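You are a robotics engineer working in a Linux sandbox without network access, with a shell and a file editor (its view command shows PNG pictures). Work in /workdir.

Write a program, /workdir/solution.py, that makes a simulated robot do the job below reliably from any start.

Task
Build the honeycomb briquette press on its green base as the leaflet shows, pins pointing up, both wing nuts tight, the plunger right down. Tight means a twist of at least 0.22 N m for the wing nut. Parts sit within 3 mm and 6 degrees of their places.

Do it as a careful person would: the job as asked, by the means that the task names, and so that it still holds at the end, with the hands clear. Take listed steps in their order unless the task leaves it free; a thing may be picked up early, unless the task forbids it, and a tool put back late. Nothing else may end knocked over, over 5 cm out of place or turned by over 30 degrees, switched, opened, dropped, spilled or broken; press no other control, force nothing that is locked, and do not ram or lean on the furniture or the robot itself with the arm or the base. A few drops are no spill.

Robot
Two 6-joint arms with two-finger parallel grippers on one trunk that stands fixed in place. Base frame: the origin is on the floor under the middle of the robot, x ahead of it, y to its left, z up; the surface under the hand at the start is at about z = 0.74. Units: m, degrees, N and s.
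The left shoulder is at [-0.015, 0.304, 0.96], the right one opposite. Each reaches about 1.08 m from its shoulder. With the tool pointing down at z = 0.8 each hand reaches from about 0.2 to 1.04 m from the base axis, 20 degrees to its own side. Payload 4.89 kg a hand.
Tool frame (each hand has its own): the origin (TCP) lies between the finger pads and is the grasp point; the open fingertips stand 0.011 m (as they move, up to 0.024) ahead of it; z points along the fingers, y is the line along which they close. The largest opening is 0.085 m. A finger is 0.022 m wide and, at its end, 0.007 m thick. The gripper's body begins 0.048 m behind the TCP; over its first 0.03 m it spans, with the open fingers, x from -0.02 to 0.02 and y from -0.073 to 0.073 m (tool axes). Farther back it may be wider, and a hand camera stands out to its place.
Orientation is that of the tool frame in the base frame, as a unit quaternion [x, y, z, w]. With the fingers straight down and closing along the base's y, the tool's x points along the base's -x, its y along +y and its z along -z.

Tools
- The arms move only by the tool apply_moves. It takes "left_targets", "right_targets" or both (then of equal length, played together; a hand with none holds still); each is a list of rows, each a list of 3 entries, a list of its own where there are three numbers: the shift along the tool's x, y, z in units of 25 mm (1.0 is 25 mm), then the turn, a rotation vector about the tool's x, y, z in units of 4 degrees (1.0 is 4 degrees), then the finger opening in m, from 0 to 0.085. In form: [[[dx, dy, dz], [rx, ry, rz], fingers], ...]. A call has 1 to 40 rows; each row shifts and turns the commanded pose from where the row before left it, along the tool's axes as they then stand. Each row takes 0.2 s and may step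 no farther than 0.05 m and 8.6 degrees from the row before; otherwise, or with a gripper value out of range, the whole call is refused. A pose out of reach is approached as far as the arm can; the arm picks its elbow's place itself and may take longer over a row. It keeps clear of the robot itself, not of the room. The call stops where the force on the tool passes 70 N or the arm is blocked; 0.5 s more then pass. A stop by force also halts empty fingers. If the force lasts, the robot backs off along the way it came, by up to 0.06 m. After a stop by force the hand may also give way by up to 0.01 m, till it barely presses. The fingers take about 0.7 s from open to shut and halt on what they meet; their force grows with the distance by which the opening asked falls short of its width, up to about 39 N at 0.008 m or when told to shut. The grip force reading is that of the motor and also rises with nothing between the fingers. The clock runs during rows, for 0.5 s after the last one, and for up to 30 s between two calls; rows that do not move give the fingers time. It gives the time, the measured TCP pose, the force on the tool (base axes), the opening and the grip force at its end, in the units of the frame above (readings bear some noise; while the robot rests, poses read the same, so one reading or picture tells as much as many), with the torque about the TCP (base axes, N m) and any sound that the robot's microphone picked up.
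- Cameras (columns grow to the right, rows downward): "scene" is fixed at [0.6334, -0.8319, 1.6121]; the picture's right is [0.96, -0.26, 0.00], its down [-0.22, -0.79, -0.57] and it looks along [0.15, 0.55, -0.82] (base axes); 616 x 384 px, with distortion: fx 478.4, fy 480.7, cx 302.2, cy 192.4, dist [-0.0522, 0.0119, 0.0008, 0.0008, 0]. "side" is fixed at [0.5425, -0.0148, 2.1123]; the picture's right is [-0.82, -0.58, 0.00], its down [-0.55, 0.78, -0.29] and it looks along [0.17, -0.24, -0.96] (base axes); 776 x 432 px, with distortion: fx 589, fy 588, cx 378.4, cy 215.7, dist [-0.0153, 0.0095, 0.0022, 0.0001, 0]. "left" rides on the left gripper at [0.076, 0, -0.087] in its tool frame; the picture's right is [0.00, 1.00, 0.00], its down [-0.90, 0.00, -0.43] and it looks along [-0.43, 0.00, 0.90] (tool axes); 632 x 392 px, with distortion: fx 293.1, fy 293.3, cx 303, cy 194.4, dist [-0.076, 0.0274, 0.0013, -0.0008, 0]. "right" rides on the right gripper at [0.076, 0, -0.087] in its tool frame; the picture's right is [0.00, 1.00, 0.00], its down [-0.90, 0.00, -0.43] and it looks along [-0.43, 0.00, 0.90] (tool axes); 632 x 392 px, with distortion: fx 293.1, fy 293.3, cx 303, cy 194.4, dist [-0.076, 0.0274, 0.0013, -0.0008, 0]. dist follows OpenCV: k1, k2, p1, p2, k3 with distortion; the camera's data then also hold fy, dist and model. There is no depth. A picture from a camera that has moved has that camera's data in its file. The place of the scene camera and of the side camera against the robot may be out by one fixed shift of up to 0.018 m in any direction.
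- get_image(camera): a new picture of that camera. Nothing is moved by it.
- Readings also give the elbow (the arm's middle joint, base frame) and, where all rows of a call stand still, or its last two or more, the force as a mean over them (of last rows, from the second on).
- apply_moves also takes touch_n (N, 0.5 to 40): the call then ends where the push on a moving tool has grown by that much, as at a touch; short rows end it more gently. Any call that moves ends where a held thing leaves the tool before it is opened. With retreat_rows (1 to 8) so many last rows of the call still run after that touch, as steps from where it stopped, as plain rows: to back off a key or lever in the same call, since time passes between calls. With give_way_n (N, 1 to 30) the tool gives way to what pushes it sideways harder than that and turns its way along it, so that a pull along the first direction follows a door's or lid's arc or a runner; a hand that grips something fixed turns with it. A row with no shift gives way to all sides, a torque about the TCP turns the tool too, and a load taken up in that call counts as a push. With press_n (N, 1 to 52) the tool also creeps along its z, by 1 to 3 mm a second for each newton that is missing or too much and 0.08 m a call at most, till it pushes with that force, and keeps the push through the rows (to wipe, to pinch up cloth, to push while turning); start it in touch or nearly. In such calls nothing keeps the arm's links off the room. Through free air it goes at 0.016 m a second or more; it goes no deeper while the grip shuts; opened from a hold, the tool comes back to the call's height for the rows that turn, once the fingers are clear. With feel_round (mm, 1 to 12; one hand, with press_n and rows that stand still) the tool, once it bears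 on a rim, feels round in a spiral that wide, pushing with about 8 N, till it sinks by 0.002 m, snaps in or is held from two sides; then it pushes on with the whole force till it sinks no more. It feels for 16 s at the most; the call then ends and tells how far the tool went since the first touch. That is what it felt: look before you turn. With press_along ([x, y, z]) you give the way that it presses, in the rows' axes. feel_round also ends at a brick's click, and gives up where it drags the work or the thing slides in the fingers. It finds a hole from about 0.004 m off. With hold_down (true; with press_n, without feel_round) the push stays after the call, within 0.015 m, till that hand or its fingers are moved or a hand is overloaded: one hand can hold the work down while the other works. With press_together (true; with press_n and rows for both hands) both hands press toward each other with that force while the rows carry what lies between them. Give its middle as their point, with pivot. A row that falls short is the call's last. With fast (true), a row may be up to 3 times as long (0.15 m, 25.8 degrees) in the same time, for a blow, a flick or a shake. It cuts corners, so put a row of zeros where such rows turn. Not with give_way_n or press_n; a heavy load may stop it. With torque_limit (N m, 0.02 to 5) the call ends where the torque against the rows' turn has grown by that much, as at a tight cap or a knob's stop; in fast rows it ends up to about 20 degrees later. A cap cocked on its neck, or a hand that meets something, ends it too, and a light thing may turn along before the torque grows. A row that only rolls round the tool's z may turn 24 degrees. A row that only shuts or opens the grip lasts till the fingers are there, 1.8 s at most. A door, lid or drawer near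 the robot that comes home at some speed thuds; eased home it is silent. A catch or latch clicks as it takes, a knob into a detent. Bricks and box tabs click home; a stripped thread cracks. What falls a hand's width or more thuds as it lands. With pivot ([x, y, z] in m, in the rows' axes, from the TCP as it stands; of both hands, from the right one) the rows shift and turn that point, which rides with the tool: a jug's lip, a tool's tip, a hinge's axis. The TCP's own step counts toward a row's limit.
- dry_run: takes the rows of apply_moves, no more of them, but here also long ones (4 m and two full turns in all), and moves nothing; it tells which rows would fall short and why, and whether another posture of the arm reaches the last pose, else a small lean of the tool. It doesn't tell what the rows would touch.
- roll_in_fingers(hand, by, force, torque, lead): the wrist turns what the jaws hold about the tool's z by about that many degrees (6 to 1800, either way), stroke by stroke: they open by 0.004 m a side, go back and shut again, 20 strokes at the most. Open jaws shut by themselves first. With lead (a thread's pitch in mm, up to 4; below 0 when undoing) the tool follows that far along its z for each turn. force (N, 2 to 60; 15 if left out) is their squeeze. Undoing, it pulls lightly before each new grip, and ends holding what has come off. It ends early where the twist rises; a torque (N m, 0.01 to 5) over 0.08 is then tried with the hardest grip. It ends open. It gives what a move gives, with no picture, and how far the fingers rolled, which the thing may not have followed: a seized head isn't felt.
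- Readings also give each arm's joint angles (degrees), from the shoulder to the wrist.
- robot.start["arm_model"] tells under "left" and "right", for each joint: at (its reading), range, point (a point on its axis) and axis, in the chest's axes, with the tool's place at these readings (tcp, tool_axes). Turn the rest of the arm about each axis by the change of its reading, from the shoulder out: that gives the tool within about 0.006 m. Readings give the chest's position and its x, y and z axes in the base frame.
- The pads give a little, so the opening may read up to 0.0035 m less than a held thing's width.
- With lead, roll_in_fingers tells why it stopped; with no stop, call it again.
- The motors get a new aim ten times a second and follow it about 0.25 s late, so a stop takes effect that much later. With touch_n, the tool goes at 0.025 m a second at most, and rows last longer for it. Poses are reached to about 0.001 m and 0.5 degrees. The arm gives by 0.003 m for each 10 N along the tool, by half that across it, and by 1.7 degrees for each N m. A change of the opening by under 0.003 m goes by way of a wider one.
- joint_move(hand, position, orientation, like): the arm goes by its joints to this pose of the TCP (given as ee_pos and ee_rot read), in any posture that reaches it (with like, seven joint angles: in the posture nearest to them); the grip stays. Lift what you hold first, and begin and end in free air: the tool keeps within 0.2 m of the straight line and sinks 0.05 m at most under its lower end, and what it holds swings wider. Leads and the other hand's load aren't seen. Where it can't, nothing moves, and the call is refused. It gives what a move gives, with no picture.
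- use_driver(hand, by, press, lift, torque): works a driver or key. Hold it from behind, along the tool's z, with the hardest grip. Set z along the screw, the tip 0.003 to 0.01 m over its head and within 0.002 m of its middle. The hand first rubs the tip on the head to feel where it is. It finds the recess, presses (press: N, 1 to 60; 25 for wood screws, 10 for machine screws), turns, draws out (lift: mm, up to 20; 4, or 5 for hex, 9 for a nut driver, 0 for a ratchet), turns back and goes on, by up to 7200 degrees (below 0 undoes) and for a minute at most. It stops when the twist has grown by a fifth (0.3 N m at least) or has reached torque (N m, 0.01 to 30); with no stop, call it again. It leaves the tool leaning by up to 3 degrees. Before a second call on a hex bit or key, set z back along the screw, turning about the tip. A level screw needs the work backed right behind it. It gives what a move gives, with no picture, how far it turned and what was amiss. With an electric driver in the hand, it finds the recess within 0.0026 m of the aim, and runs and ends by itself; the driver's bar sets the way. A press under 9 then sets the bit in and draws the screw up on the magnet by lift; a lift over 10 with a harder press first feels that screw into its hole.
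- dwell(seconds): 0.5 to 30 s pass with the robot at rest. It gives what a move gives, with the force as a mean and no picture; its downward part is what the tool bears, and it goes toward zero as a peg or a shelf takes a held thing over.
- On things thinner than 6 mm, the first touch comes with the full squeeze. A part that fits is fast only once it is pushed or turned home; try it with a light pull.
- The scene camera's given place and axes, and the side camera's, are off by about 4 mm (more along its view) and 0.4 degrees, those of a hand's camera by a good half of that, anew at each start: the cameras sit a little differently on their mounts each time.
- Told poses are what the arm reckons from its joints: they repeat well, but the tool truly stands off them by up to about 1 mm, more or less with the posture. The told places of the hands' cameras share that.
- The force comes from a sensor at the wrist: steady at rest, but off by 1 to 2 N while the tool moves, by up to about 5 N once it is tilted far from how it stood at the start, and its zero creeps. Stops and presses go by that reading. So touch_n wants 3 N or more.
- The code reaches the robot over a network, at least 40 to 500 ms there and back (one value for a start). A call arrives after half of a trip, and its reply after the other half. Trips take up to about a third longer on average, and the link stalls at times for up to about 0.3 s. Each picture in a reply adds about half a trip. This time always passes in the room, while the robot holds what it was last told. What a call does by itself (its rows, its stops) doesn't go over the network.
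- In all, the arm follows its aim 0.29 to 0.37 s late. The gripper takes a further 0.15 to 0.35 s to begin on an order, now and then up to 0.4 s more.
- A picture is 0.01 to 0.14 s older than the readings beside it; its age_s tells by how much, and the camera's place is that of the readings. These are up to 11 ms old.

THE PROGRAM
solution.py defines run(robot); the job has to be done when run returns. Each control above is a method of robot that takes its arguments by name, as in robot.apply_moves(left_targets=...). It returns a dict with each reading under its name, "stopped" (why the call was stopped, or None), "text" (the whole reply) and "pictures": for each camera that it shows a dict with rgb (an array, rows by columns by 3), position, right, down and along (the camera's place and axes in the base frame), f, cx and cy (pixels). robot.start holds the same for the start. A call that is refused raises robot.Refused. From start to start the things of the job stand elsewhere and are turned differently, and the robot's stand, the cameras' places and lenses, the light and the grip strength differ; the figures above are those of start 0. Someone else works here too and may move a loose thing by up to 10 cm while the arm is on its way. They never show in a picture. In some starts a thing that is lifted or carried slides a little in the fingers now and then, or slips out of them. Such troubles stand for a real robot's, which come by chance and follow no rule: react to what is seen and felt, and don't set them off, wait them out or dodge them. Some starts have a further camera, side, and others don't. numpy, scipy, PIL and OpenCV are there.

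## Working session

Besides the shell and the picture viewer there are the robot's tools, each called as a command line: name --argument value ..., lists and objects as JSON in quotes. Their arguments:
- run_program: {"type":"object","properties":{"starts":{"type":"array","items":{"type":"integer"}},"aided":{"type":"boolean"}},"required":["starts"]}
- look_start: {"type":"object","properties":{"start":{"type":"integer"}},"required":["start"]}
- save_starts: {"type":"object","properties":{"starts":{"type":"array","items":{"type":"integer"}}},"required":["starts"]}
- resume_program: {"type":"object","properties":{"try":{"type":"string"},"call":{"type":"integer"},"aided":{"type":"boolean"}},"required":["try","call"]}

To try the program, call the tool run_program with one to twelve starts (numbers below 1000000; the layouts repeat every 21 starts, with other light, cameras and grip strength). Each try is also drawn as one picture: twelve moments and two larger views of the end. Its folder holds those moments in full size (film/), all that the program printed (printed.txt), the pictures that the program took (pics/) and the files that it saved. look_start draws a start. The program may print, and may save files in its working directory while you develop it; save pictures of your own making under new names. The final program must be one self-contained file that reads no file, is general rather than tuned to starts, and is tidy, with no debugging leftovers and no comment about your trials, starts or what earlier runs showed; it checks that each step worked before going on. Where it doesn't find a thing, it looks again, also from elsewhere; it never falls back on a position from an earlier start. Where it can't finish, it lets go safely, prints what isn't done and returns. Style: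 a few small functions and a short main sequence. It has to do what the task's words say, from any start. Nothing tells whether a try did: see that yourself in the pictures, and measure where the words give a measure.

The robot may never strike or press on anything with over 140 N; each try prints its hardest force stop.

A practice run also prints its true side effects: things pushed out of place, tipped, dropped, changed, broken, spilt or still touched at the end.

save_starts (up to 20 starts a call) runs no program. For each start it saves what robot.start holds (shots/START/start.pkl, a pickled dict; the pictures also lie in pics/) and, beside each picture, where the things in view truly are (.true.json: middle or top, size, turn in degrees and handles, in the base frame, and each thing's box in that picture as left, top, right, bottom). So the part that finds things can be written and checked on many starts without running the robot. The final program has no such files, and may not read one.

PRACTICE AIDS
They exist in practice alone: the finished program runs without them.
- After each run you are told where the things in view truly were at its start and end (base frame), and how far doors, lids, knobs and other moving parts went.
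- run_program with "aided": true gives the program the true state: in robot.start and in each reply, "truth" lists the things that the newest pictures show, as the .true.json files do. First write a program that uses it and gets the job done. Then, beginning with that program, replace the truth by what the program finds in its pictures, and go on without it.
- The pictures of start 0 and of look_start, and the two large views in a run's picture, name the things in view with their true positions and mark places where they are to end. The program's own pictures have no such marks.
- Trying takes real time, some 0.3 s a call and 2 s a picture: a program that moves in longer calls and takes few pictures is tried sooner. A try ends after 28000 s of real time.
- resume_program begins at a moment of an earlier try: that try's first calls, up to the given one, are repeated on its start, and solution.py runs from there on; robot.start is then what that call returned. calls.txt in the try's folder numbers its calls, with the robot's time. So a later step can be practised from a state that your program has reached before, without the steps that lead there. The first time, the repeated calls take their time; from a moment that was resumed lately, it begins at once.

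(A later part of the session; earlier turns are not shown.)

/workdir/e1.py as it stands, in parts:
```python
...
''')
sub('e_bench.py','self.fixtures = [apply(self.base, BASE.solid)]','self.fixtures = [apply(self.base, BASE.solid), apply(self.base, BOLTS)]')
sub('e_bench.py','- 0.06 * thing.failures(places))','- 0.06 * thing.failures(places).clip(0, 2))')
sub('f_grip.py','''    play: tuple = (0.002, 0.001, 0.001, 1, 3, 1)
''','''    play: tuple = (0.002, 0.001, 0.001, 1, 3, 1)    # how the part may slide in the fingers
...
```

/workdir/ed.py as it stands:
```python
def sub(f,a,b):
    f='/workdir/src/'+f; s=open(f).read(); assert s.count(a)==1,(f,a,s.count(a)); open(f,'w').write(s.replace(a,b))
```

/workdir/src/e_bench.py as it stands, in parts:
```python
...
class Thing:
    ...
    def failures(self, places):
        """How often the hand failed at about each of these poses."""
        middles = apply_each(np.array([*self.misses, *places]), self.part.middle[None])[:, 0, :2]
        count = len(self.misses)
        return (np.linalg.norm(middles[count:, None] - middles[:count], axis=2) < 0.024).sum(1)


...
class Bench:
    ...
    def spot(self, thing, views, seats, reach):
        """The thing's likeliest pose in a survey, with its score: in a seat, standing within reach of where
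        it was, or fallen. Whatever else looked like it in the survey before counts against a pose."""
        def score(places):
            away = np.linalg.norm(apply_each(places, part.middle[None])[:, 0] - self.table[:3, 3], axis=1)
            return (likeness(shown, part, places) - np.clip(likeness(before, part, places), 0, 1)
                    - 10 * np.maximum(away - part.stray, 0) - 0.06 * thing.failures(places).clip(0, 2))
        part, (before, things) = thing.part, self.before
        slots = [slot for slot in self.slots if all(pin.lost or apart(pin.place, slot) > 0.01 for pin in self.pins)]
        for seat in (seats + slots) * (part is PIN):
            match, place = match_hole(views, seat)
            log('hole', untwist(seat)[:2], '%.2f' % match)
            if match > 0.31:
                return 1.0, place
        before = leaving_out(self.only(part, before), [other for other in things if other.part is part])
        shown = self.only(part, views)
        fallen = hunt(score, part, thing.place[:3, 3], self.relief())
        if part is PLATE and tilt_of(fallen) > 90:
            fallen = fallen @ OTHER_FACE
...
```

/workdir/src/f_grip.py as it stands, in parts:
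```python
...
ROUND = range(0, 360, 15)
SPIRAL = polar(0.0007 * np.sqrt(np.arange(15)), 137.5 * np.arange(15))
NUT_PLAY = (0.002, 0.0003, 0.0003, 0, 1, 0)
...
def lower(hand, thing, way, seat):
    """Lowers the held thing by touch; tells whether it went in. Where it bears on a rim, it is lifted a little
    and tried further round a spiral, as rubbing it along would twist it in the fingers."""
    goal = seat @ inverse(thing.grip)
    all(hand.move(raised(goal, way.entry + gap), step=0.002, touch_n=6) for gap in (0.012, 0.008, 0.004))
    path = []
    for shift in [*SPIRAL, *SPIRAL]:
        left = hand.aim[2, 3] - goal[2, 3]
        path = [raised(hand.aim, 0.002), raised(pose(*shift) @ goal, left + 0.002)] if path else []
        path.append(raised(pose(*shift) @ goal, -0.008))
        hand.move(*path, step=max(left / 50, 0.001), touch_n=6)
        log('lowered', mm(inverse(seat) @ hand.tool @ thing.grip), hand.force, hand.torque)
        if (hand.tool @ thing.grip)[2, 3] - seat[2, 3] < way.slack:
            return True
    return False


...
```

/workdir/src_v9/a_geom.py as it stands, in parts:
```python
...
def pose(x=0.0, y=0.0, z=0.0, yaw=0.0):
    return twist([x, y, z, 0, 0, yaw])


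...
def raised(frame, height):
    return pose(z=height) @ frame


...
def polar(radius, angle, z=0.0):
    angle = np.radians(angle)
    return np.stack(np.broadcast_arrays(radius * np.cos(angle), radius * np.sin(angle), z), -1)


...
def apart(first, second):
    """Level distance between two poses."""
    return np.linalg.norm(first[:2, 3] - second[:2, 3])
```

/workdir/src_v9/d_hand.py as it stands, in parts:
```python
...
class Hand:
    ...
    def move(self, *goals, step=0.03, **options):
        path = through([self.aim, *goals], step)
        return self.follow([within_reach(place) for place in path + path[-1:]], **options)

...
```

resume_program --try "026_start37" --call 376

```text
start 37: the program ran to its end; ended at 1336 s after 160 calls; force stops 0; side effects: hm plunger is still touched; picture: runs/028_start37/film.png
truly, at the start (base frame, m): lifting plate middle [0.911, -0.118, 0.757], turned -41.0 degrees; core pin middle [0.806, -0.158, 0.789], turned -138.0 degrees; core pin middle [0.782, -0.179, 0.789], turned -138.0 degrees; core pin middle [0.758, -0.201, 0.789], turned -138.0 degrees; core pin middle [0.735, -0.222, 0.789], turned -138.0 degrees; core pin middle [0.711, -0.243, 0.789], turned -138.0 degrees; core pin middle [0.687, -0.265, 0.789], turned -138.0 degrees; core pin middle [0.663, -0.286, 0.789], turned -138.0 degrees; red press barrel middle [0.647, -0.44, 0.775], turned -32.0 degrees; yellow filling collar middle [1.049, -0.28, 0.757], turned -150.0 degrees; black plunger middle [0.801, -0.573, 0.811], turned -19.0 degrees; wing nut middle [0.93, -0.356, 0.752], turned -98.0 degrees; wing nut middle [0.952, -0.401, 0.752], turned -145.0 degrees; red geared roller middle [0.445, -0.488, 0.769], turned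 -45.0 degrees; white geared roller middle [0.507, -0.535, 0.769], turned 135.0 degrees; roller cradle middle [0.476, -0.511, 0.746], turned -135.0 degrees
truly, at the end (base frame, m): lifting plate middle [0.849, -0.34, 0.765], turned -135.0 degrees; core pin middle [0.822, -0.332, 0.791], turned 43.0 degrees; core pin middle [0.869, -0.319, 0.791], turned 104.0 degrees; core pin middle [0.876, -0.346, 0.791], turned 165.0 degrees; core pin middle [0.856, -0.366, 0.791], turned 105.0 degrees; core pin middle [0.829, -0.359, 0.791], turned -14.0 degrees; core pin middle [0.849, -0.339, 0.791], turned -14.0 degrees; core pin middle [0.841, -0.312, 0.791], turned 75.0 degrees; red press barrel middle [0.849, -0.339, 0.803], turned 45.0 degrees; yellow filling collar middle [0.848, -0.348, 0.847], turned 90.0 degrees; black plunger middle [0.849, -0.348, 0.946], turned 44.0 degrees; wing nut middle [0.786, -0.401, 0.785], turned -164.0 degrees; wing nut middle [0.911, -0.277, 0.785], turned -159.0 degrees; pin block middle [0.735, -0.222, 0.752], turned -138.0 degrees; plate rest middle [0.911, -0.119, 0.747], turned -131.0 degrees; press leaflet middle [1.051, -0.603, 0.873], turned -136.0 degrees
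```

```bash
cd /workdir && grep -E "^(RESULT|in hand|lowered|Trace|TROUB)" runs/028_start37/log.txt | sed -E 's/ +/ /g; s/ w 0.*//' | cut -c1-100
```

```text
in hand plunger [0.73 0.73] [0.3 -0.1 0.1 | 0.2 -0.2 0.1]
lowered [-0.1 0.2 69.7 | 0.2 -0.0 0.3] [-0.4 -0.4 -3. ] [ 0.01 -0.14 0.01]
lowered [0.3 -0.7 69.6 | 0.2 -0.0 -0.2] [-0.3 -0.2 -3. ] [ 0.02 -0.05 -0.01]
lowered [-0.2 0.2 69.6 | -0.3 0.2 0.3] [ 0.6 0.3 -3. ] [-0.03 -0.05 0. ]
lowered [-0.5 0.4 69.3 | 0.0 0.0 -0.3] [-0.3 0. -2.8] [ 0.04 -0.07 -0.02]
lowered [0.8 -0.4 69.5 | 0.2 -0.0 0.2] [-0.3 0.2 -3.2] [ 0. -0.13 0. ]
lowered [-0.5 0.7 69.0 | -0.1 -0.2 -0.2] [-0.4 -0.3 -3.3] [ 0.04 -0.14 0. ]
lowered [-0.7 -0.5 69.4 | -0.0 0.2 0.2] [ 0.4 0. -3.3] [-0.01 -0.11 -0.01]
lowered [1.6 -0.7 69.5 | -0.1 -0.2 -0.3] [-0.1 0.1 -3.3] [ 0.03 -0.12 -0.01]
lowered [-1.5 0.8 -0.3 | 0.1 0.1 0.2] [-0.9 -1. -3.1] [ 0.07 -0.13 0. ]
RESULT 0 0 True
in hand plunger [0.71 0.71] [-0.2 0.2 0.0 | 0.1 0.2 0.2]
lowered [-0.8 0.2 69.5 | -0.1 0.1 0.0] [-0.5 -0.6 -3. ] [ 0.05 -0.17 -0.02]
lowered [0.1 -0.8 69.5 | -0.0 -0.0 0.0] [-0.7 0. -3. ] [ 0. -0.18 -0.03]
lowered [0.5 0.2 69.4 | 0.0 0.1 0.0] [ 0.1 0.2 -2.8] [ 0.05 -0.11 -0.01]
lowered [-0.6 0.4 69.2 | -0.0 -0.0 -0.2] [-0.9 -0.9 -2.2] [ 0.05 -0.17 -0.02]
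lowered [-0.1 -0.4 69.6 | 0.1 0.0 -0.2] [-0.3 -0.1 -2.7] [-0.05 -0.18 -0.04]
lowered [0.9 0.6 69.4 | 0.1 -0.3 0.3] [-0.3 0.7 -3. ] [-0.12 -0.08 0. ]
lowered [-1.2 -0.5 69.1 | -0.0 0.2 -0.2] [-0.7 -0.2 -4. ] [ 0.03 -0.15 -0.01]
lowered [1.7 -0.1 69.7 | 0.1 -0.2 0.3] [ 0.4 0.1 -3.5] [ 0.05 -0.16 -0.02]
lowered [-1.8 1.2 69.2 | 0.1 0.3 -0.2] [-0.5 -0.5 -2.6] [ 0.08 -0.1 0. ]
lowered [0.6 -1.6 69.5 | 0.0 -0.1 0.3] [ 0.8 0. -3.2] [ 0.02 -0.1 -0.02]
lowered [0.3 1.0 69.3 | -0.3 0.1 -0.1] [ 0.4 0.6 -3.2] [-0.01 -0.04 0.01]
lowered [-1.3 -0.9 69.7 | 0.1 0.0 -0.1] [ 0. 0. -3.3] [-0.02 -0.05 -0.01]
lowered [1.2 -0.6 69.3 | 0.1 0.2 -0.1] [ 0.4 0.5 -3.3] [ 0.02 -0.14 0. ]
lowered [0.3 2.2 69.7 | -0.0 -0.3 0.4] [-0.1 0.5 -2.7] [-0.1 -0.06 0. ]
lowered [-1.7 -1.9 69.6 | -0.0 0.2 -0.2] [-0.8 -0.4 -2.9] [ 0.04 -0.13 0. ]
lowered [0.4 -1.0 69.3 | -0.2 -0.1 -0.2] [-0.1 0. -3.2] [ 0.01 -0.19 -0.01]
lowered [0.5 -0.4 69.4 | 0.1 0.0 0.3] [-0.1 0.4 -2.6] [-0.02 -0.05 -0.02]
lowered [-0.3 1.0 68.9 | 0.2 -0.0 -0.2] [ 0.4 -0.1 -2.8] [ 0.05 -0.03 -0.02]
lowered [-0.6 0.1 68.9 | -0.0 -0.0 0.3] [-0.6 -0.2 -3.4] [ 0.06 -0.19 -0.03]
lowered [1.5 -1.0 69.3 | -0.0 -0.3 -0.2] [ 0.6 -0.4 -2.4] [ 0.15 0.05 -0.01]
lowered [-0.7 1.4 -0.4 | 0.2 -0.0 0.3] [-0.7 -0.3 -2.1] [ 0. -0.1 0.01]
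RESULT 0 0 True
in hand plunger [0.7 0.7] [0.0 -0.2 -0.3 | 0.1 0.0 0.1]
lowered [-0.3 -0.1 72.5 | 0.1 0.1 -0.1] [ 0. -0.3 -3.4] [ 0.01 -0.1 -0.02]
lowered [-0.2 -0.2 72.4 | -0.0 0.1 -0.1] [-0.2 0.5 -2.1] [ 0.01 -0.06 -0.01]
lowered [0.1 0.8 72.4 | 0.2 0.1 -0.1] [-0.2 -0.2 -2.5] [ 0.03 -0.02 -0.02]
lowered [-0.7 -0.2 72.8 | -0.2 -0.0 0.4] [-1.1 -0.2 -2.6] [ 0.06 -0.19 -0.02]
lowered [0.9 -1.3 72.1 | -0.3 -0.2 -0.3] [ 0.4 -0.3 -3.1] [-0.01 -0.07 -0.02]
lowered [1.1 1.3 72.8 | 0.2 -0.4 0.3] [-0.3 -0.7 -2.5] [ 0.1 -0.04 -0.01]
lowered [-1.1 -1.2 72.3 | -0.0 0.4 -0.3] [-0.5 -0.2 -2.9] [ 0.07 -0.11 -0.03]
lowered [1.2 0.7 72.6 | 0.2 -0.2 0.2] [-0.3 -0.4 -2.2] [-0.01 -0.1 -0.02]
lowered [-1.7 0.8 72.8 | -0.3 0.2 0.2] [-1. 0.3 -3.3] [ 0. -0.19 0. ]
lowered [0.3 -1.9 72.1 | 0.0 -0.1 -0.4] [-0.5 -0.3 -3. ] [ 0.07 -0.17 -0.02]
lowered [1.5 1.7 72.7 | 0.2 -0.1 0.2] [-0.8 -0.4 -2.7] [ 0.06 -0.17 -0.02]
lowered [-2.0 -0.8 72.5 | 0.1 0.2 0.3] [-1.3 -0.9 -2. ] [ 0.09 -0.14 -0.02]
lowered [1.0 -0.5 72.3 | 0.1 0.1 -0.3] [ 0.2 -0.3 -2.8] [ 0.06 -0.01 -0.02]
lowered [-0.7 2.3 73.0 | -0.2 0.1 0.0] [-0.7 -0.3 -3.4] [ 0.09 -0.02 -0.02]
lowered [-0.4 -2.4 72.1 | -0.2 -0.3 0.0] [ 0.1 -0.9 -2.5] [ 0.08 -0.06 -0.02]
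lowered [-0.7 -0.7 -0.3 | 0.1 0.1 0.0] [ 0.6 -0.2 -2.7] [ 0. 0.03 -0.01]
RESULT 1.5 0 True
in hand plunger [0.73 0.73] [-0.2 0.4 0.0 | 0.4 0.1 -0.1]
lowered [-1.4 0.5 72.4 | 0.1 0.3 0.1] [ 0.1 0.3 -2.8] [ 0.01 -0.18 0. ]
lowered [-0.3 -0.4 72.4 | -0.0 0.1 0.1] [-0.2 0. -2.7] [ 0.05 -0.17 -0.01]
lowered [0.8 -0.5 72.6 | -0.2 -0.2 0.2] [ 0.2 0.8 -2.2] [ 0.05 -0.34 0. ]
lowered [0.2 0.7 72.1 | 0.3 -0.3 -0.3] [-0.6 0.5 -2.7] [ 0. -0.09 -0.01]
lowered [0.8 -0.3 72.6 | 0.1 0.1 0.1] [ 0.4 -0.5 -2.5] [ 0.13 -0.08 -0.02]
lowered [-0.3 1.3 72.0 | 0.1 0.0 0.1] [-0.4 -0.8 -2.3] [ 0.15 -0.04 0. ]
lowered [-0.8 -1.9 72.4 | -0.5 0.1 0.1] [ 0. -1. -3.3] [ 0.11 -0.07 -0.02]
lowered [0.3 0.2 72.4 | 0.1 0.1 -0.4] [ 0.4 0.5 -3. ] [ 0.09 -0.14 -0.02]
lowered [-0.1 0.9 69.3 | -0.1 -0.3 0.1] [-0.6 -0.7 -4. ] [ 0.13 -0.12 -0.02]
lowered [0.5 -1.7 69.9 | 0.1 0.1 0.1] [ 0. -0.7 -3.6] [ 0.15 -0.12 -0.03]
lowered [0.8 2.0 69.7 | -0.1 -0.1 0.2] [-0.4 0.2 -3.3] [ 0.03 -0.1 -0.01]
lowered [-2.0 -0.9 69.5 | -0.0 0.1 0.1] [ 0.4 -0.5 -3.3] [ 0.13 0. -0.02]
lowered [1.3 -1.4 70.0 | 0.1 0.1 0.1] [-0.1 0.2 -3.4] [ 0.08 -0.1 -0.02]
lowered [-0.3 1.6 71.8 | 0.0 -0.1 0.1] [-1.8 -0.4 -2.6] [-0.03 -0.18 -0.04]
lowered [0.0 -2.0 73.0 | -0.0 -0.0 -0.4] [ 0.1 -1.1 -3.2] [ 0.09 -0.06 -0.01]
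lowered [-1.6 0.6 -0.2 | -0.0 -0.0 0.1] [-0.4 -0.4 -3.7] [ 0.04 -0.09 0. ]
RESULT -1.5 0 True
in hand plunger [0.7 0.7] [0.2 -0.4 -0.1 | -0.4 -0.6 -0.0]
lowered [-0.6 -0.2 72.3 | -0.1 0.1 0.1] [-0.3 -0.6 -2.2] [ 0.17 -0.1 -0.01]
lowered [-0.4 -0.8 72.3 | -0.2 0.1 0.1] [-0.7 -1. -2.3] [ 0.14 -0.13 -0.03]
lowered [0.9 1.2 69.4 | 0.4 -0.1 0.1] [ 0.1 -0.4 -3.2] [ 0.05 -0.04 -0.03]
lowered [-0.9 -0.3 69.4 | -0.1 0.1 0.2] [-0.2 -0.9 -1.9] [ 0.12 -0.04 0.01]
lowered [0.2 -0.7 69.3 | -0.1 0.2 -0.4] [-0.7 -0.8 -3.1] [ 0.1 -0.18 -0.01]
lowered [0.2 1.2 69.7 | -0.0 -0.0 0.2] [-0.3 -0.7 -2. ] [ 0.17 -0.04 -0.02]
lowered [-1.1 -0.8 69.5 | 0.1 0.0 0.2] [ 0.3 -0.8 -3.2] [ 0.03 -0.11 -0.03]
lowered [2.2 0.2 69.4 | -0.0 -0.0 -0.3] [-0.5 -0.2 -3.8] [ 0.14 -0.1 -0.03]
lowered [-2.0 -0.2 69.8 | 0.0 0.1 0.2] [-0.3 -1. -3.7] [ 0.18 -0.17 -0.02]
lowered [1.0 -1.1 69.7 | -0.1 -0.4 -0.3] [ 0.1 -1.2 -3.2] [ 0.11 -0.13 -0.02]
lowered [0.1 1.4 -0.5 | 0.0 0.1 0.2] [-1. -0.7 -3.1] [ 0.15 -0.13 0. ]
RESULT 0 1.5 True
in hand plunger [0.69 0.69] [0.8 0.3 0.3 | 0.2 -0.6 0.1]
lowered [-0.9 -0.3 69.1 | 0.2 0.0 0.1] [-0.1 0.8 -3.1] [ 0.13 -0.2 0. ]
lowered [-0.0 -0.9 69.1 | -0.2 0.1 0.1] [-0.5 0.5 -3. ] [-0.04 -0.15 -0.02]
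lowered [0.6 0.6 69.3 | 0.0 -0.2 0.1] [ 0.4 1.1 -3.4] [ 0.07 -0.1 -0.01]
lowered [-0.3 -0.1 69.2 | -0.1 -0.2 -0.4] [ 0.2 -0.4 -3.1] [ 0.06 -0.05 -0.01]
lowered [0.4 -0.8 69.3 | 0.1 0.2 0.0] [ 0. 0.1 -2.6] [-0.03 -0.09 -0.03]
lowered [-0.8 2.1 69.4 | 0.1 0.2 0.2] [-0.7 0. -3.2] [-0.01 -0.18 0. ]
lowered [-0.4 -1.4 68.8 | -0.1 -0.2 0.1] [ 0. -0.2 -3.4] [ 0.08 -0.09 -0.04]
lowered [1.4 -0.8 69.8 | -0.3 -0.0 0.0] [ 0. 0.9 -3.1] [ 0.11 -0.12 -0.01]
lowered [-2.0 -0.1 -0.1 | 0.1 0.1 0.1] [-0.3 -0.3 -3.1] [ 0.03 -0.08 -0.01]
RESULT 0 -1.5 True
in hand plunger [0.21 0.64] [1.2 0.2 -0.1 | 2.3 -2.5 -0.2]
lowered [-0.5 -1.0 69.1 | -0.2 0.0 -0.2] [-0.2 -0.1 -2.5] [ 0.03 -0.16 0. ]
lowered [-0.3 -0.9 69.1 | -0.2 0.0 -0.2] [ 0. -0.4 -3.1] [ 0.06 -0.14 -0.01]
lowered [1.4 0.5 69.3 | 0.1 -0.1 0.3] [-1.2 0.7 -3.1] [-0.01 -0.17 -0.02]
lowered [-0.8 0.7 69.3 | 0.3 -0.1 -0.2] [-0.3 0. -2.8] [-0.04 -0.13 -0.02]
lowered [0.4 -0.6 69.2 | -0.2 0.2 0.3] [ 0.3 -0.5 -2.6] [ 0.17 -0.16 0.01]
lowered [0.5 0.7 69.6 | 0.1 -0.3 -0.2] [-0.4 0.3 -3.4] [-0.03 -0.06 -0.04]
lowered [-1.1 -0.7 69.0 | 0.0 0.2 -0.2] [-0.5 0. -3.3] [ 0.08 -0.07 0. ]
lowered [1.2 0.6 69.5 | 0.1 0.1 0.3] [-0.5 0.3 -2.7] [ 0.02 -0.07 -0.03]
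lowered [-1.1 0.3 69.3 | 0.1 -0.3 -0.2] [-0.6 0.8 -2.9] [-0.14 -0.16 -0.01]
lowered [-0.1 -1.2 69.4 | -0.1 0.3 0.3] [ 0.2 -0.1 -3.6] [ 0.06 -0.33 -0.05]
lowered [1.6 0.1 69.2 | -0.1 0.2 -0.2] [-1.1 -0.1 -3.7] [ 0.17 -0.07 -0.03]
lowered [-2.7 0.3 69.4 | 0.4 -0.0 -0.2] [-0.3 -0.7 -3.3] [ 0.05 -0.07 -0.02]
lowered [2.3 -0.8 69.6 | -0.4 -0.1 0.2] [ 0.9 0.1 -3. ] [ 0.19 -0.15 -0.01]
lowered [0.1 0.9 69.7 | 0.2 -0.1 0.2] [-1.3 -0.1 -3.2] [ 0.12 -0.15 -0.04]
lowered [-0.9 -0.4 69.0 | 0.2 0.0 -0.3] [ 0. -0.8 -3. ] [ 0.15 -0.16 -0.04]
lowered [-0.3 -1.4 69.4 | -0.4 0.0 0.1] [ 0.1 0.1 -3. ] [ 0.04 -0.24 -0.03]
lowered [0.2 -0.4 69.4 | 0.1 -0.3 0.1] [ 0.2 0.2 -3. ] [-0.02 -0.05 -0.01]
lowered [0.7 -0.0 69.3 | -0.1 0.2 0.1] [-0.3 0. -3.1] [ 0.05 -0.02 -0.01]
lowered [-1.8 -0.3 69.3 | -0.1 0.2 0.1] [-0.4 -0.2 -3. ] [ 0.02 -0.09 -0.01]
lowered [0.5 0.5 69.4 | 0.4 0.1 0.1] [ 1. 0.5 -3.6] [ 0.04 -0.03 0. ]
lowered [0.4 0.3 69.1 | -0.1 0.0 0.1] [-0.3 0.4 -2.9] [-0.06 -0.11 0. ]
lowered [-1.3 -1.6 68.9 | -0.3 -0.0 0.1] [ 0. -0.2 -3.5] [ 0.09 -0.11 -0.02]
lowered [2.1 0.9 70.4 | -0.1 -0.2 -0.4] [ 0.2 0.8 -2.8] [ 0.08 -0.3 -0.02]
lowered [-0.8 -0.1 69.2 | 0.2 -0.1 -0.0] [-1.4 0.1 -2.2] [ 0.02 -0.13 -0.02]
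lowered [0.8 -0.5 69.4 | 0.1 -0.0 -0.1] [ 0.3 0.1 -2.8] [ 0.05 -0.04 -0.02]
lowered [0.7 0.7 69.7 | -0.1 0.2 -0.1] [-1.6 0.1 -3.1] [ 0.13 -0.18 -0.03]
lowered [-1.7 -1.3 69.0 | -0.2 0.1 0.4] [-0.5 0.1 -3.1] [ 0.06 -0.12 -0.03]
lowered [1.6 -0.2 69.4 | 0.0 -0.1 0.1] [ 0.4 0.3 -2.8] [ 0.01 -0.21 -0.03]
lowered [0.1 1.1 69.3 | 0.2 0.0 -0.0] [-0.9 0. -3.1] [ 0.16 0. -0.03]
lowered [-1.4 -0.7 69.1 | 0.2 0.0 -0.0] [ 0.1 0.2 -3.1] [ 0.06 -0.1 -0.01]
RESULT 0 0 False
```

```bash
cd /workdir && python3 - <<'EOF'
from ed import sub
sub('f_grip.py','''SPIRAL = polar(0.0007 * np.sqrt(np.arange(15)), 137.5 * np.arange(15))''','''SPIRAL = polar(0.0006 * np.sqrt(np.arange(20)), 137.5 * np.arange(20))''')
sub('f_grip.py','''    path = []
    for shift in [*SPIRAL, *SPIRAL]:
        left = hand.aim[2, 3] - goal[2, 3]
        path = [raised(hand.aim, 0.002), raised(pose(*shift) @ goal, left + 0.002)] if path else []
        path.append(raised(pose(*shift) @ goal, -0.008))
        hand.move(*path, step=max(left / 50, 0.001), touch_n=6)
''','''    for shift in [*SPIRAL, *SPIRAL]:
        spot, left = pose(*shift) @ goal, (hand.aim - goal)[2, 3]
        hand.move(raised(hand.aim, 0.002), raised(spot, left + 0.002), raised(spot, -0.008),
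                  step=max(left / 50, 0.001), touch_n=6)
''')
sub('f_grip.py','''for gap in (0.012, 0.008, 0.004))
''','''for gap in (0.012, 0.008))
''')
sub('e_bench.py','''        slots = [slot for slot in self.slots if all(pin.lost or apart(pin.place, slot) > 0.01 for pin in self.pins)]
''','''        slots = [slot for slot in self.slots if all(pin.lost or apart(pin.place, slot) > 0.01 for pin in self.pins)
                 and thing.failures([slot])[0] < 3]
''')
EOF
./mk.sh
```

```text
(no output)
```

run_program --starts '[33,35,37,38]'

```text
start 33: the program ran to its end; ended at 1038 s after 400 calls; force stops 0; side effects: none; picture: runs/029_start33/film.png
truly, at the start (base frame, m): lifting plate middle [0.887, -0.194, 0.757], turned -42.0 degrees; core pin middle [0.796, -0.247, 0.789], turned -161.0 degrees; core pin middle [0.766, -0.258, 0.789], turned -161.0 degrees; core pin middle [0.735, -0.268, 0.789], turned -161.0 degrees; core pin middle [0.705, -0.279, 0.789], turned -161.0 degrees; core pin middle [0.675, -0.289, 0.789], turned -161.0 degrees; core pin middle [0.645, -0.3, 0.789], turned -161.0 degrees; core pin middle [0.614, -0.311, 0.789], turned -161.0 degrees; red press barrel middle [0.584, -0.477, 0.775], turned -45.0 degrees; yellow filling collar middle [1.032, -0.347, 0.757], turned -132.0 degrees; black plunger middle [0.775, -0.631, 0.811], turned -24.0 degrees; wing nut middle [0.94, -0.403, 0.752], turned -173.0 degrees; wing nut middle [0.761, -0.496, 0.752], turned -37.0 degrees; yellow guard plate middle [0.545, -0.608, 0.781], turned -135.0 degrees; yellow guard plate middle [0.58, -0.643, 0.781], turned -135.0 degrees; white geared roller middle [0.472, -0.57, 0.769], turned 135.0 degrees
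truly, at the end (base frame, m): lifting plate middle [0.813, -0.374, 0.765], turned 45.0 degrees; core pin middle [0.821, -0.401, 0.791], turned 30.0 degrees; core pin middle [0.84, -0.381, 0.791], turned 154.0 degrees; core pin middle [0.833, -0.354, 0.791], turned 93.0 degrees; core pin middle [0.793, -0.394, 0.791], turned 165.0 degrees; core pin middle [0.813, -0.374, 0.791], turned 164.0 degrees; core pin middle [0.806, -0.347, 0.791], turned -29.0 degrees; core pin middle [0.786, -0.367, 0.791], turned -7.0 degrees; red press barrel middle [0.814, -0.375, 0.803], turned 45.0 degrees; yellow filling collar middle [0.813, -0.375, 0.845], turned 127.0 degrees; black plunger middle [0.813, -0.375, 0.839], turned 45.0 degrees; wing nut middle [0.876, -0.312, 0.785], turned -164.0 degrees; wing nut middle [0.751, -0.437, 0.785], turned -170.0 degrees; pin block middle [0.705, -0.279, 0.752], turned -161.0 degrees; plate rest middle [0.887, -0.194, 0.747], turned -132.0 degrees; press leaflet middle [1.029, -0.631, 0.873], turned -134.0 degrees

start 35: the program ran to its end; ended at 1022 s after 378 calls; force stops 0; side effects: none; picture: runs/029_start35/film.png
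truly, at the start (base frame, m): lifting plate middle [0.892, -0.184, 0.757], turned -37.0 degrees; core pin middle [0.771, -0.201, 0.789], turned -134.0 degrees; core pin middle [0.749, -0.224, 0.789], turned -134.0 degrees; core pin middle [0.726, -0.246, 0.789], turned -134.0 degrees; core pin middle [0.704, -0.269, 0.789], turned -134.0 degrees; core pin middle [0.682, -0.292, 0.789], turned -134.0 degrees; core pin middle [0.659, -0.315, 0.789], turned -134.0 degrees; core pin middle [0.637, -0.338, 0.789], turned -134.0 degrees; red press barrel middle [0.607, -0.48, 0.775], turned -52.0 degrees; yellow filling collar middle [1.042, -0.319, 0.757], turned 31.0 degrees; black plunger middle [0.778, -0.593, 0.811], turned 44.0 degrees; wing nut middle [0.881, -0.417, 0.752], turned -7.0 degrees; wing nut middle [0.824, -0.512, 0.752], turned -17.0 degrees; yellow guard plate middle [0.545, -0.608, 0.781], turned -135.0 degrees; yellow guard plate middle [0.58, -0.643, 0.781], turned -135.0 degrees; white geared roller middle [0.472, -0.57, 0.769], turned 135.0 degrees
truly, at the end (base frame, m): lifting plate middle [0.814, -0.375, 0.765], turned 45.0 degrees; core pin middle [0.806, -0.348, 0.791], turned 119.0 degrees; core pin middle [0.794, -0.394, 0.791], turned 164.0 degrees; core pin middle [0.821, -0.401, 0.791], turned 163.0 degrees; core pin middle [0.84, -0.382, 0.791], turned 163.0 degrees; core pin middle [0.833, -0.354, 0.791], turned -91.0 degrees; core pin middle [0.814, -0.374, 0.791], turned -17.0 degrees; core pin middle [0.786, -0.368, 0.791], turned 13.0 degrees; red press barrel middle [0.814, -0.375, 0.803], turned 45.0 degrees; yellow filling collar middle [0.813, -0.374, 0.845], turned -58.0 degrees; black plunger middle [0.813, -0.374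, 0.839], turned 45.0 degrees; wing nut middle [0.876, -0.312, 0.785], turned -165.0 degrees; wing nut middle [0.751, -0.437, 0.785], turned 10.0 degrees; pin block middle [0.704, -0.269, 0.752], turned -134.0 degrees; plate rest middle [0.892, -0.184, 0.747], turned -127.0 degrees; press leaflet middle [1.021, -0.635, 0.873], turned -133.0 degrees

start 37: the program ran to its end; ended at 974 s after 389 calls; force stops 0; side effects: none; picture: runs/029_start37/film.png
truly, at the start (base frame, m): lifting plate middle [0.911, -0.118, 0.757], turned -41.0 degrees; core pin middle [0.806, -0.158, 0.789], turned -138.0 degrees; core pin middle [0.782, -0.179, 0.789], turned -138.0 degrees; core pin middle [0.758, -0.201, 0.789], turned -138.0 degrees; core pin middle [0.735, -0.222, 0.789], turned -138.0 degrees; core pin middle [0.711, -0.243, 0.789], turned -138.0 degrees; core pin middle [0.687, -0.265, 0.789], turned -138.0 degrees; core pin middle [0.663, -0.286, 0.789], turned -138.0 degrees; red press barrel middle [0.647, -0.44, 0.775], turned -32.0 degrees; yellow filling collar middle [1.049, -0.28, 0.757], turned -150.0 degrees; black plunger middle [0.801, -0.573, 0.811], turned -19.0 degrees; wing nut middle [0.93, -0.356, 0.752], turned -98.0 degrees; wing nut middle [0.952, -0.401, 0.752], turned -145.0 degrees; red geared roller middle [0.445, -0.488, 0.769], turned -45.0 degrees; white geared roller middle [0.507, -0.535, 0.769], turned 135.0 degrees; roller cradle middle [0.476, -0.511, 0.746], turned -135.0 degrees
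truly, at the end (base frame, m): lifting plate middle [0.849, -0.339, 0.765], turned -135.0 degrees; core pin middle [0.821, -0.332, 0.791], turned 44.0 degrees; core pin middle [0.868, -0.319, 0.791], turned 103.0 degrees; core pin middle [0.875, -0.347, 0.791], turned 166.0 degrees; core pin middle [0.855, -0.366, 0.791], turned 105.0 degrees; core pin middle [0.829, -0.359, 0.791], turned -14.0 degrees; core pin middle [0.849, -0.339, 0.791], turned -15.0 degrees; core pin middle [0.841, -0.312, 0.791], turned 75.0 degrees; red press barrel middle [0.849, -0.339, 0.803], turned 45.0 degrees; yellow filling collar middle [0.848, -0.339, 0.845], turned 91.0 degrees; black plunger middle [0.848, -0.34, 0.839], turned 45.0 degrees; wing nut middle [0.786, -0.401, 0.785], turned -167.0 degrees; wing nut middle [0.911, -0.277, 0.785], turned -162.0 degrees; pin block middle [0.735, -0.222, 0.752], turned -138.0 degrees; press leaflet middle [1.051, -0.603, 0.873], turned -136.0 degrees; plate rest middle [0.911, -0.119, 0.747], turned -131.0 degrees

start 38: the program ran to its end; ended at 1001 s after 379 calls; force stops 0; side effects: none; picture: runs/029_start38/film.png
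truly, at the start (base frame, m): lifting plate middle [0.88, -0.163, 0.757], turned -39.0 degrees; core pin middle [0.79, -0.233, 0.789], turned -160.0 degrees; core pin middle [0.76, -0.244, 0.789], turned -160.0 degrees; core pin middle [0.73, -0.256, 0.789], turned -160.0 degrees; core pin middle [0.7, -0.267, 0.789], turned -160.0 degrees; core pin middle [0.67, -0.278, 0.789], turned -160.0 degrees; core pin middle [0.64, -0.289, 0.789], turned -160.0 degrees; core pin middle [0.61, -0.3, 0.789], turned -160.0 degrees; red press barrel middle [0.586, -0.451, 0.775], turned -34.0 degrees; yellow filling collar middle [1.007, -0.341, 0.757], turned -169.0 degrees; black plunger middle [0.757, -0.589, 0.811], turned -175.0 degrees; wing nut middle [0.87, -0.455, 0.752], turned 42.0 degrees; wing nut middle [0.82, -0.495, 0.752], turned 178.0 degrees; red geared roller middle [0.409, -0.523, 0.769], turned -45.0 degrees; white geared roller middle [0.472, -0.57, 0.769], turned 135.0 degrees; roller cradle middle [0.441, -0.546, 0.746], turned -135.0 degrees
truly, at the end (base frame, m): lifting plate middle [0.814, -0.374, 0.765], turned 45.0 degrees; core pin middle [0.82, -0.401, 0.791], turned 30.0 degrees; core pin middle [0.84, -0.382, 0.791], turned 165.0 degrees; core pin middle [0.834, -0.355, 0.791], turned 105.0 degrees; core pin middle [0.793, -0.394, 0.791], turned 164.0 degrees; core pin middle [0.813, -0.375, 0.791], turned 164.0 degrees; core pin middle [0.806, -0.348, 0.791], turned 164.0 degrees; core pin middle [0.786, -0.367, 0.791], turned -16.0 degrees; red press barrel middle [0.814, -0.375, 0.803], turned 45.0 degrees; yellow filling collar middle [0.813, -0.374, 0.845], turned 71.0 degrees; black plunger middle [0.813, -0.374, 0.839], turned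 -135.0 degrees; wing nut middle [0.876, -0.312, 0.785], turned -165.0 degrees; wing nut middle [0.751, -0.437, 0.785], turned -170.0 degrees; pin block middle [0.7, -0.267, 0.752], turned -160.0 degrees; press leaflet middle [1.069, -0.595, 0.873], turned -135.0 degrees; plate rest middle [0.88, -0.163, 0.747], turned -129.0 degrees
```

```bash
cd /workdir && ls && cat final.sh mk.sh ev.sh && wc -l src/*.py && ./ev.sh 029 | head -100
```

```text
__pycache__
base0.npy
bases.pkl
cal0.npy
crop.py
dev_tail.py
e1.py
ed.py
ev.sh
final.sh
h1.py
h2.py
h3.py
h4.py
h5.py
h6.py
h7.py
hunt_2.pkl
hunt_8.pkl
inh.py
inh2.py
inh3.py
inh4.py
inh5.py
inh6.py
inh7.py
lay.pkl
lay.py
lg.sh
lib0.py
m1.py
m2.py
m3.py
m4.py
m5.py
mk.sh
mont.py
o1.txt
o2.txt
off.py
p0.py
p1.py
p2.py
p3.py
p4.py
p5.py
pics
pins_true.pkl
q1.py
q2.py
q3.py
q4.py
q5.py
q6.py
q7.py
q8.py
q9.py
r1.py
r10.py
r11.py
r12.py
r13.py
r14.py
r15.py
r16.py
r17.py
r18.py
r19.py
r2.py
r20.py
r3.py
r4.py
r5.py
r6.py
r7.py
r8.py
r9.py
runs
s1.py
s10.py
s2.py
s3.py
s4.py
s5.py
s6.py
s7.py
s8.py
s9.py
shots
show.py
solution.py
src
src_v1
src_v2
src_v3
src_v4
src_v5
src_v6
src_v7
src_v8
src_v9
start0
sv.py
t1.py
t10.py
t11.py
t12.py
t2.py
t3.py
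t4.py
t5.py
t6.py
t7.py
t8.py
t9.py
truth.py
v
vis0.py
x1.py
x2.py
x3.py
x4.py
x5.py
x5a.py
x6.py
x7.py
x7a.py
x8.py
x9.py
zoom.py
#!/bin/bash
# final.sh : the delivered file
cd /workdir; cat src/*.py | grep -vE '^\s*log\(' > solution.py; python3 -m py_compile solution.py
#!/bin/bash
# mk.sh [extra files] : development build
cd /workdir; cat src/*.py "$@" dev_tail.py > solution.py; python3 -m py_compile solution.py
#!/bin/bash
# ev.sh run-prefix : events of each start
for d in runs/$1*; do echo "== $d"; grep -E "^(DROPPED|spot.*->|TROUBLE|GIVE|shove|free seat|sight|Traceback${2:+|$2})" $d/log.txt | grep -v purpose | sed -E 's/ +/ /g; s/\[ /[/g; s/^(spot [a-z ]+) \[([-0-9.]*)[^]]*\] ([-0-9.]+) .* (tilt [0-9]+)/\1 \2 \3 \4/; s/([0-9]\.[0-9]{3})[0-9]+/\1/g; s/([0-9]{2})\.[0-9]+/\1/g' | cut -c1-130; done
   92 src/a_geom.py
  138 src/b_parts.py
  314 src/c_vision.py
  148 src/d_hand.py
  234 src/e_bench.py
  392 src/f_grip.py
  156 src/g_job.py
 1474 total
== runs/029_start33
free seat 0.006 [0.742 -0.500 0.739 0. 0. 135]
== runs/029_start35
free seat 0.006 [0.899 -0.430 0.740 0. 0. 135]
== runs/029_start37
free seat 0.006 [0.905 -0.423 0.74 0. 0. 135]
== runs/029_start38
free seat 0.006 [0.869 -0.458 0.74 0. 0. 135 ]
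```

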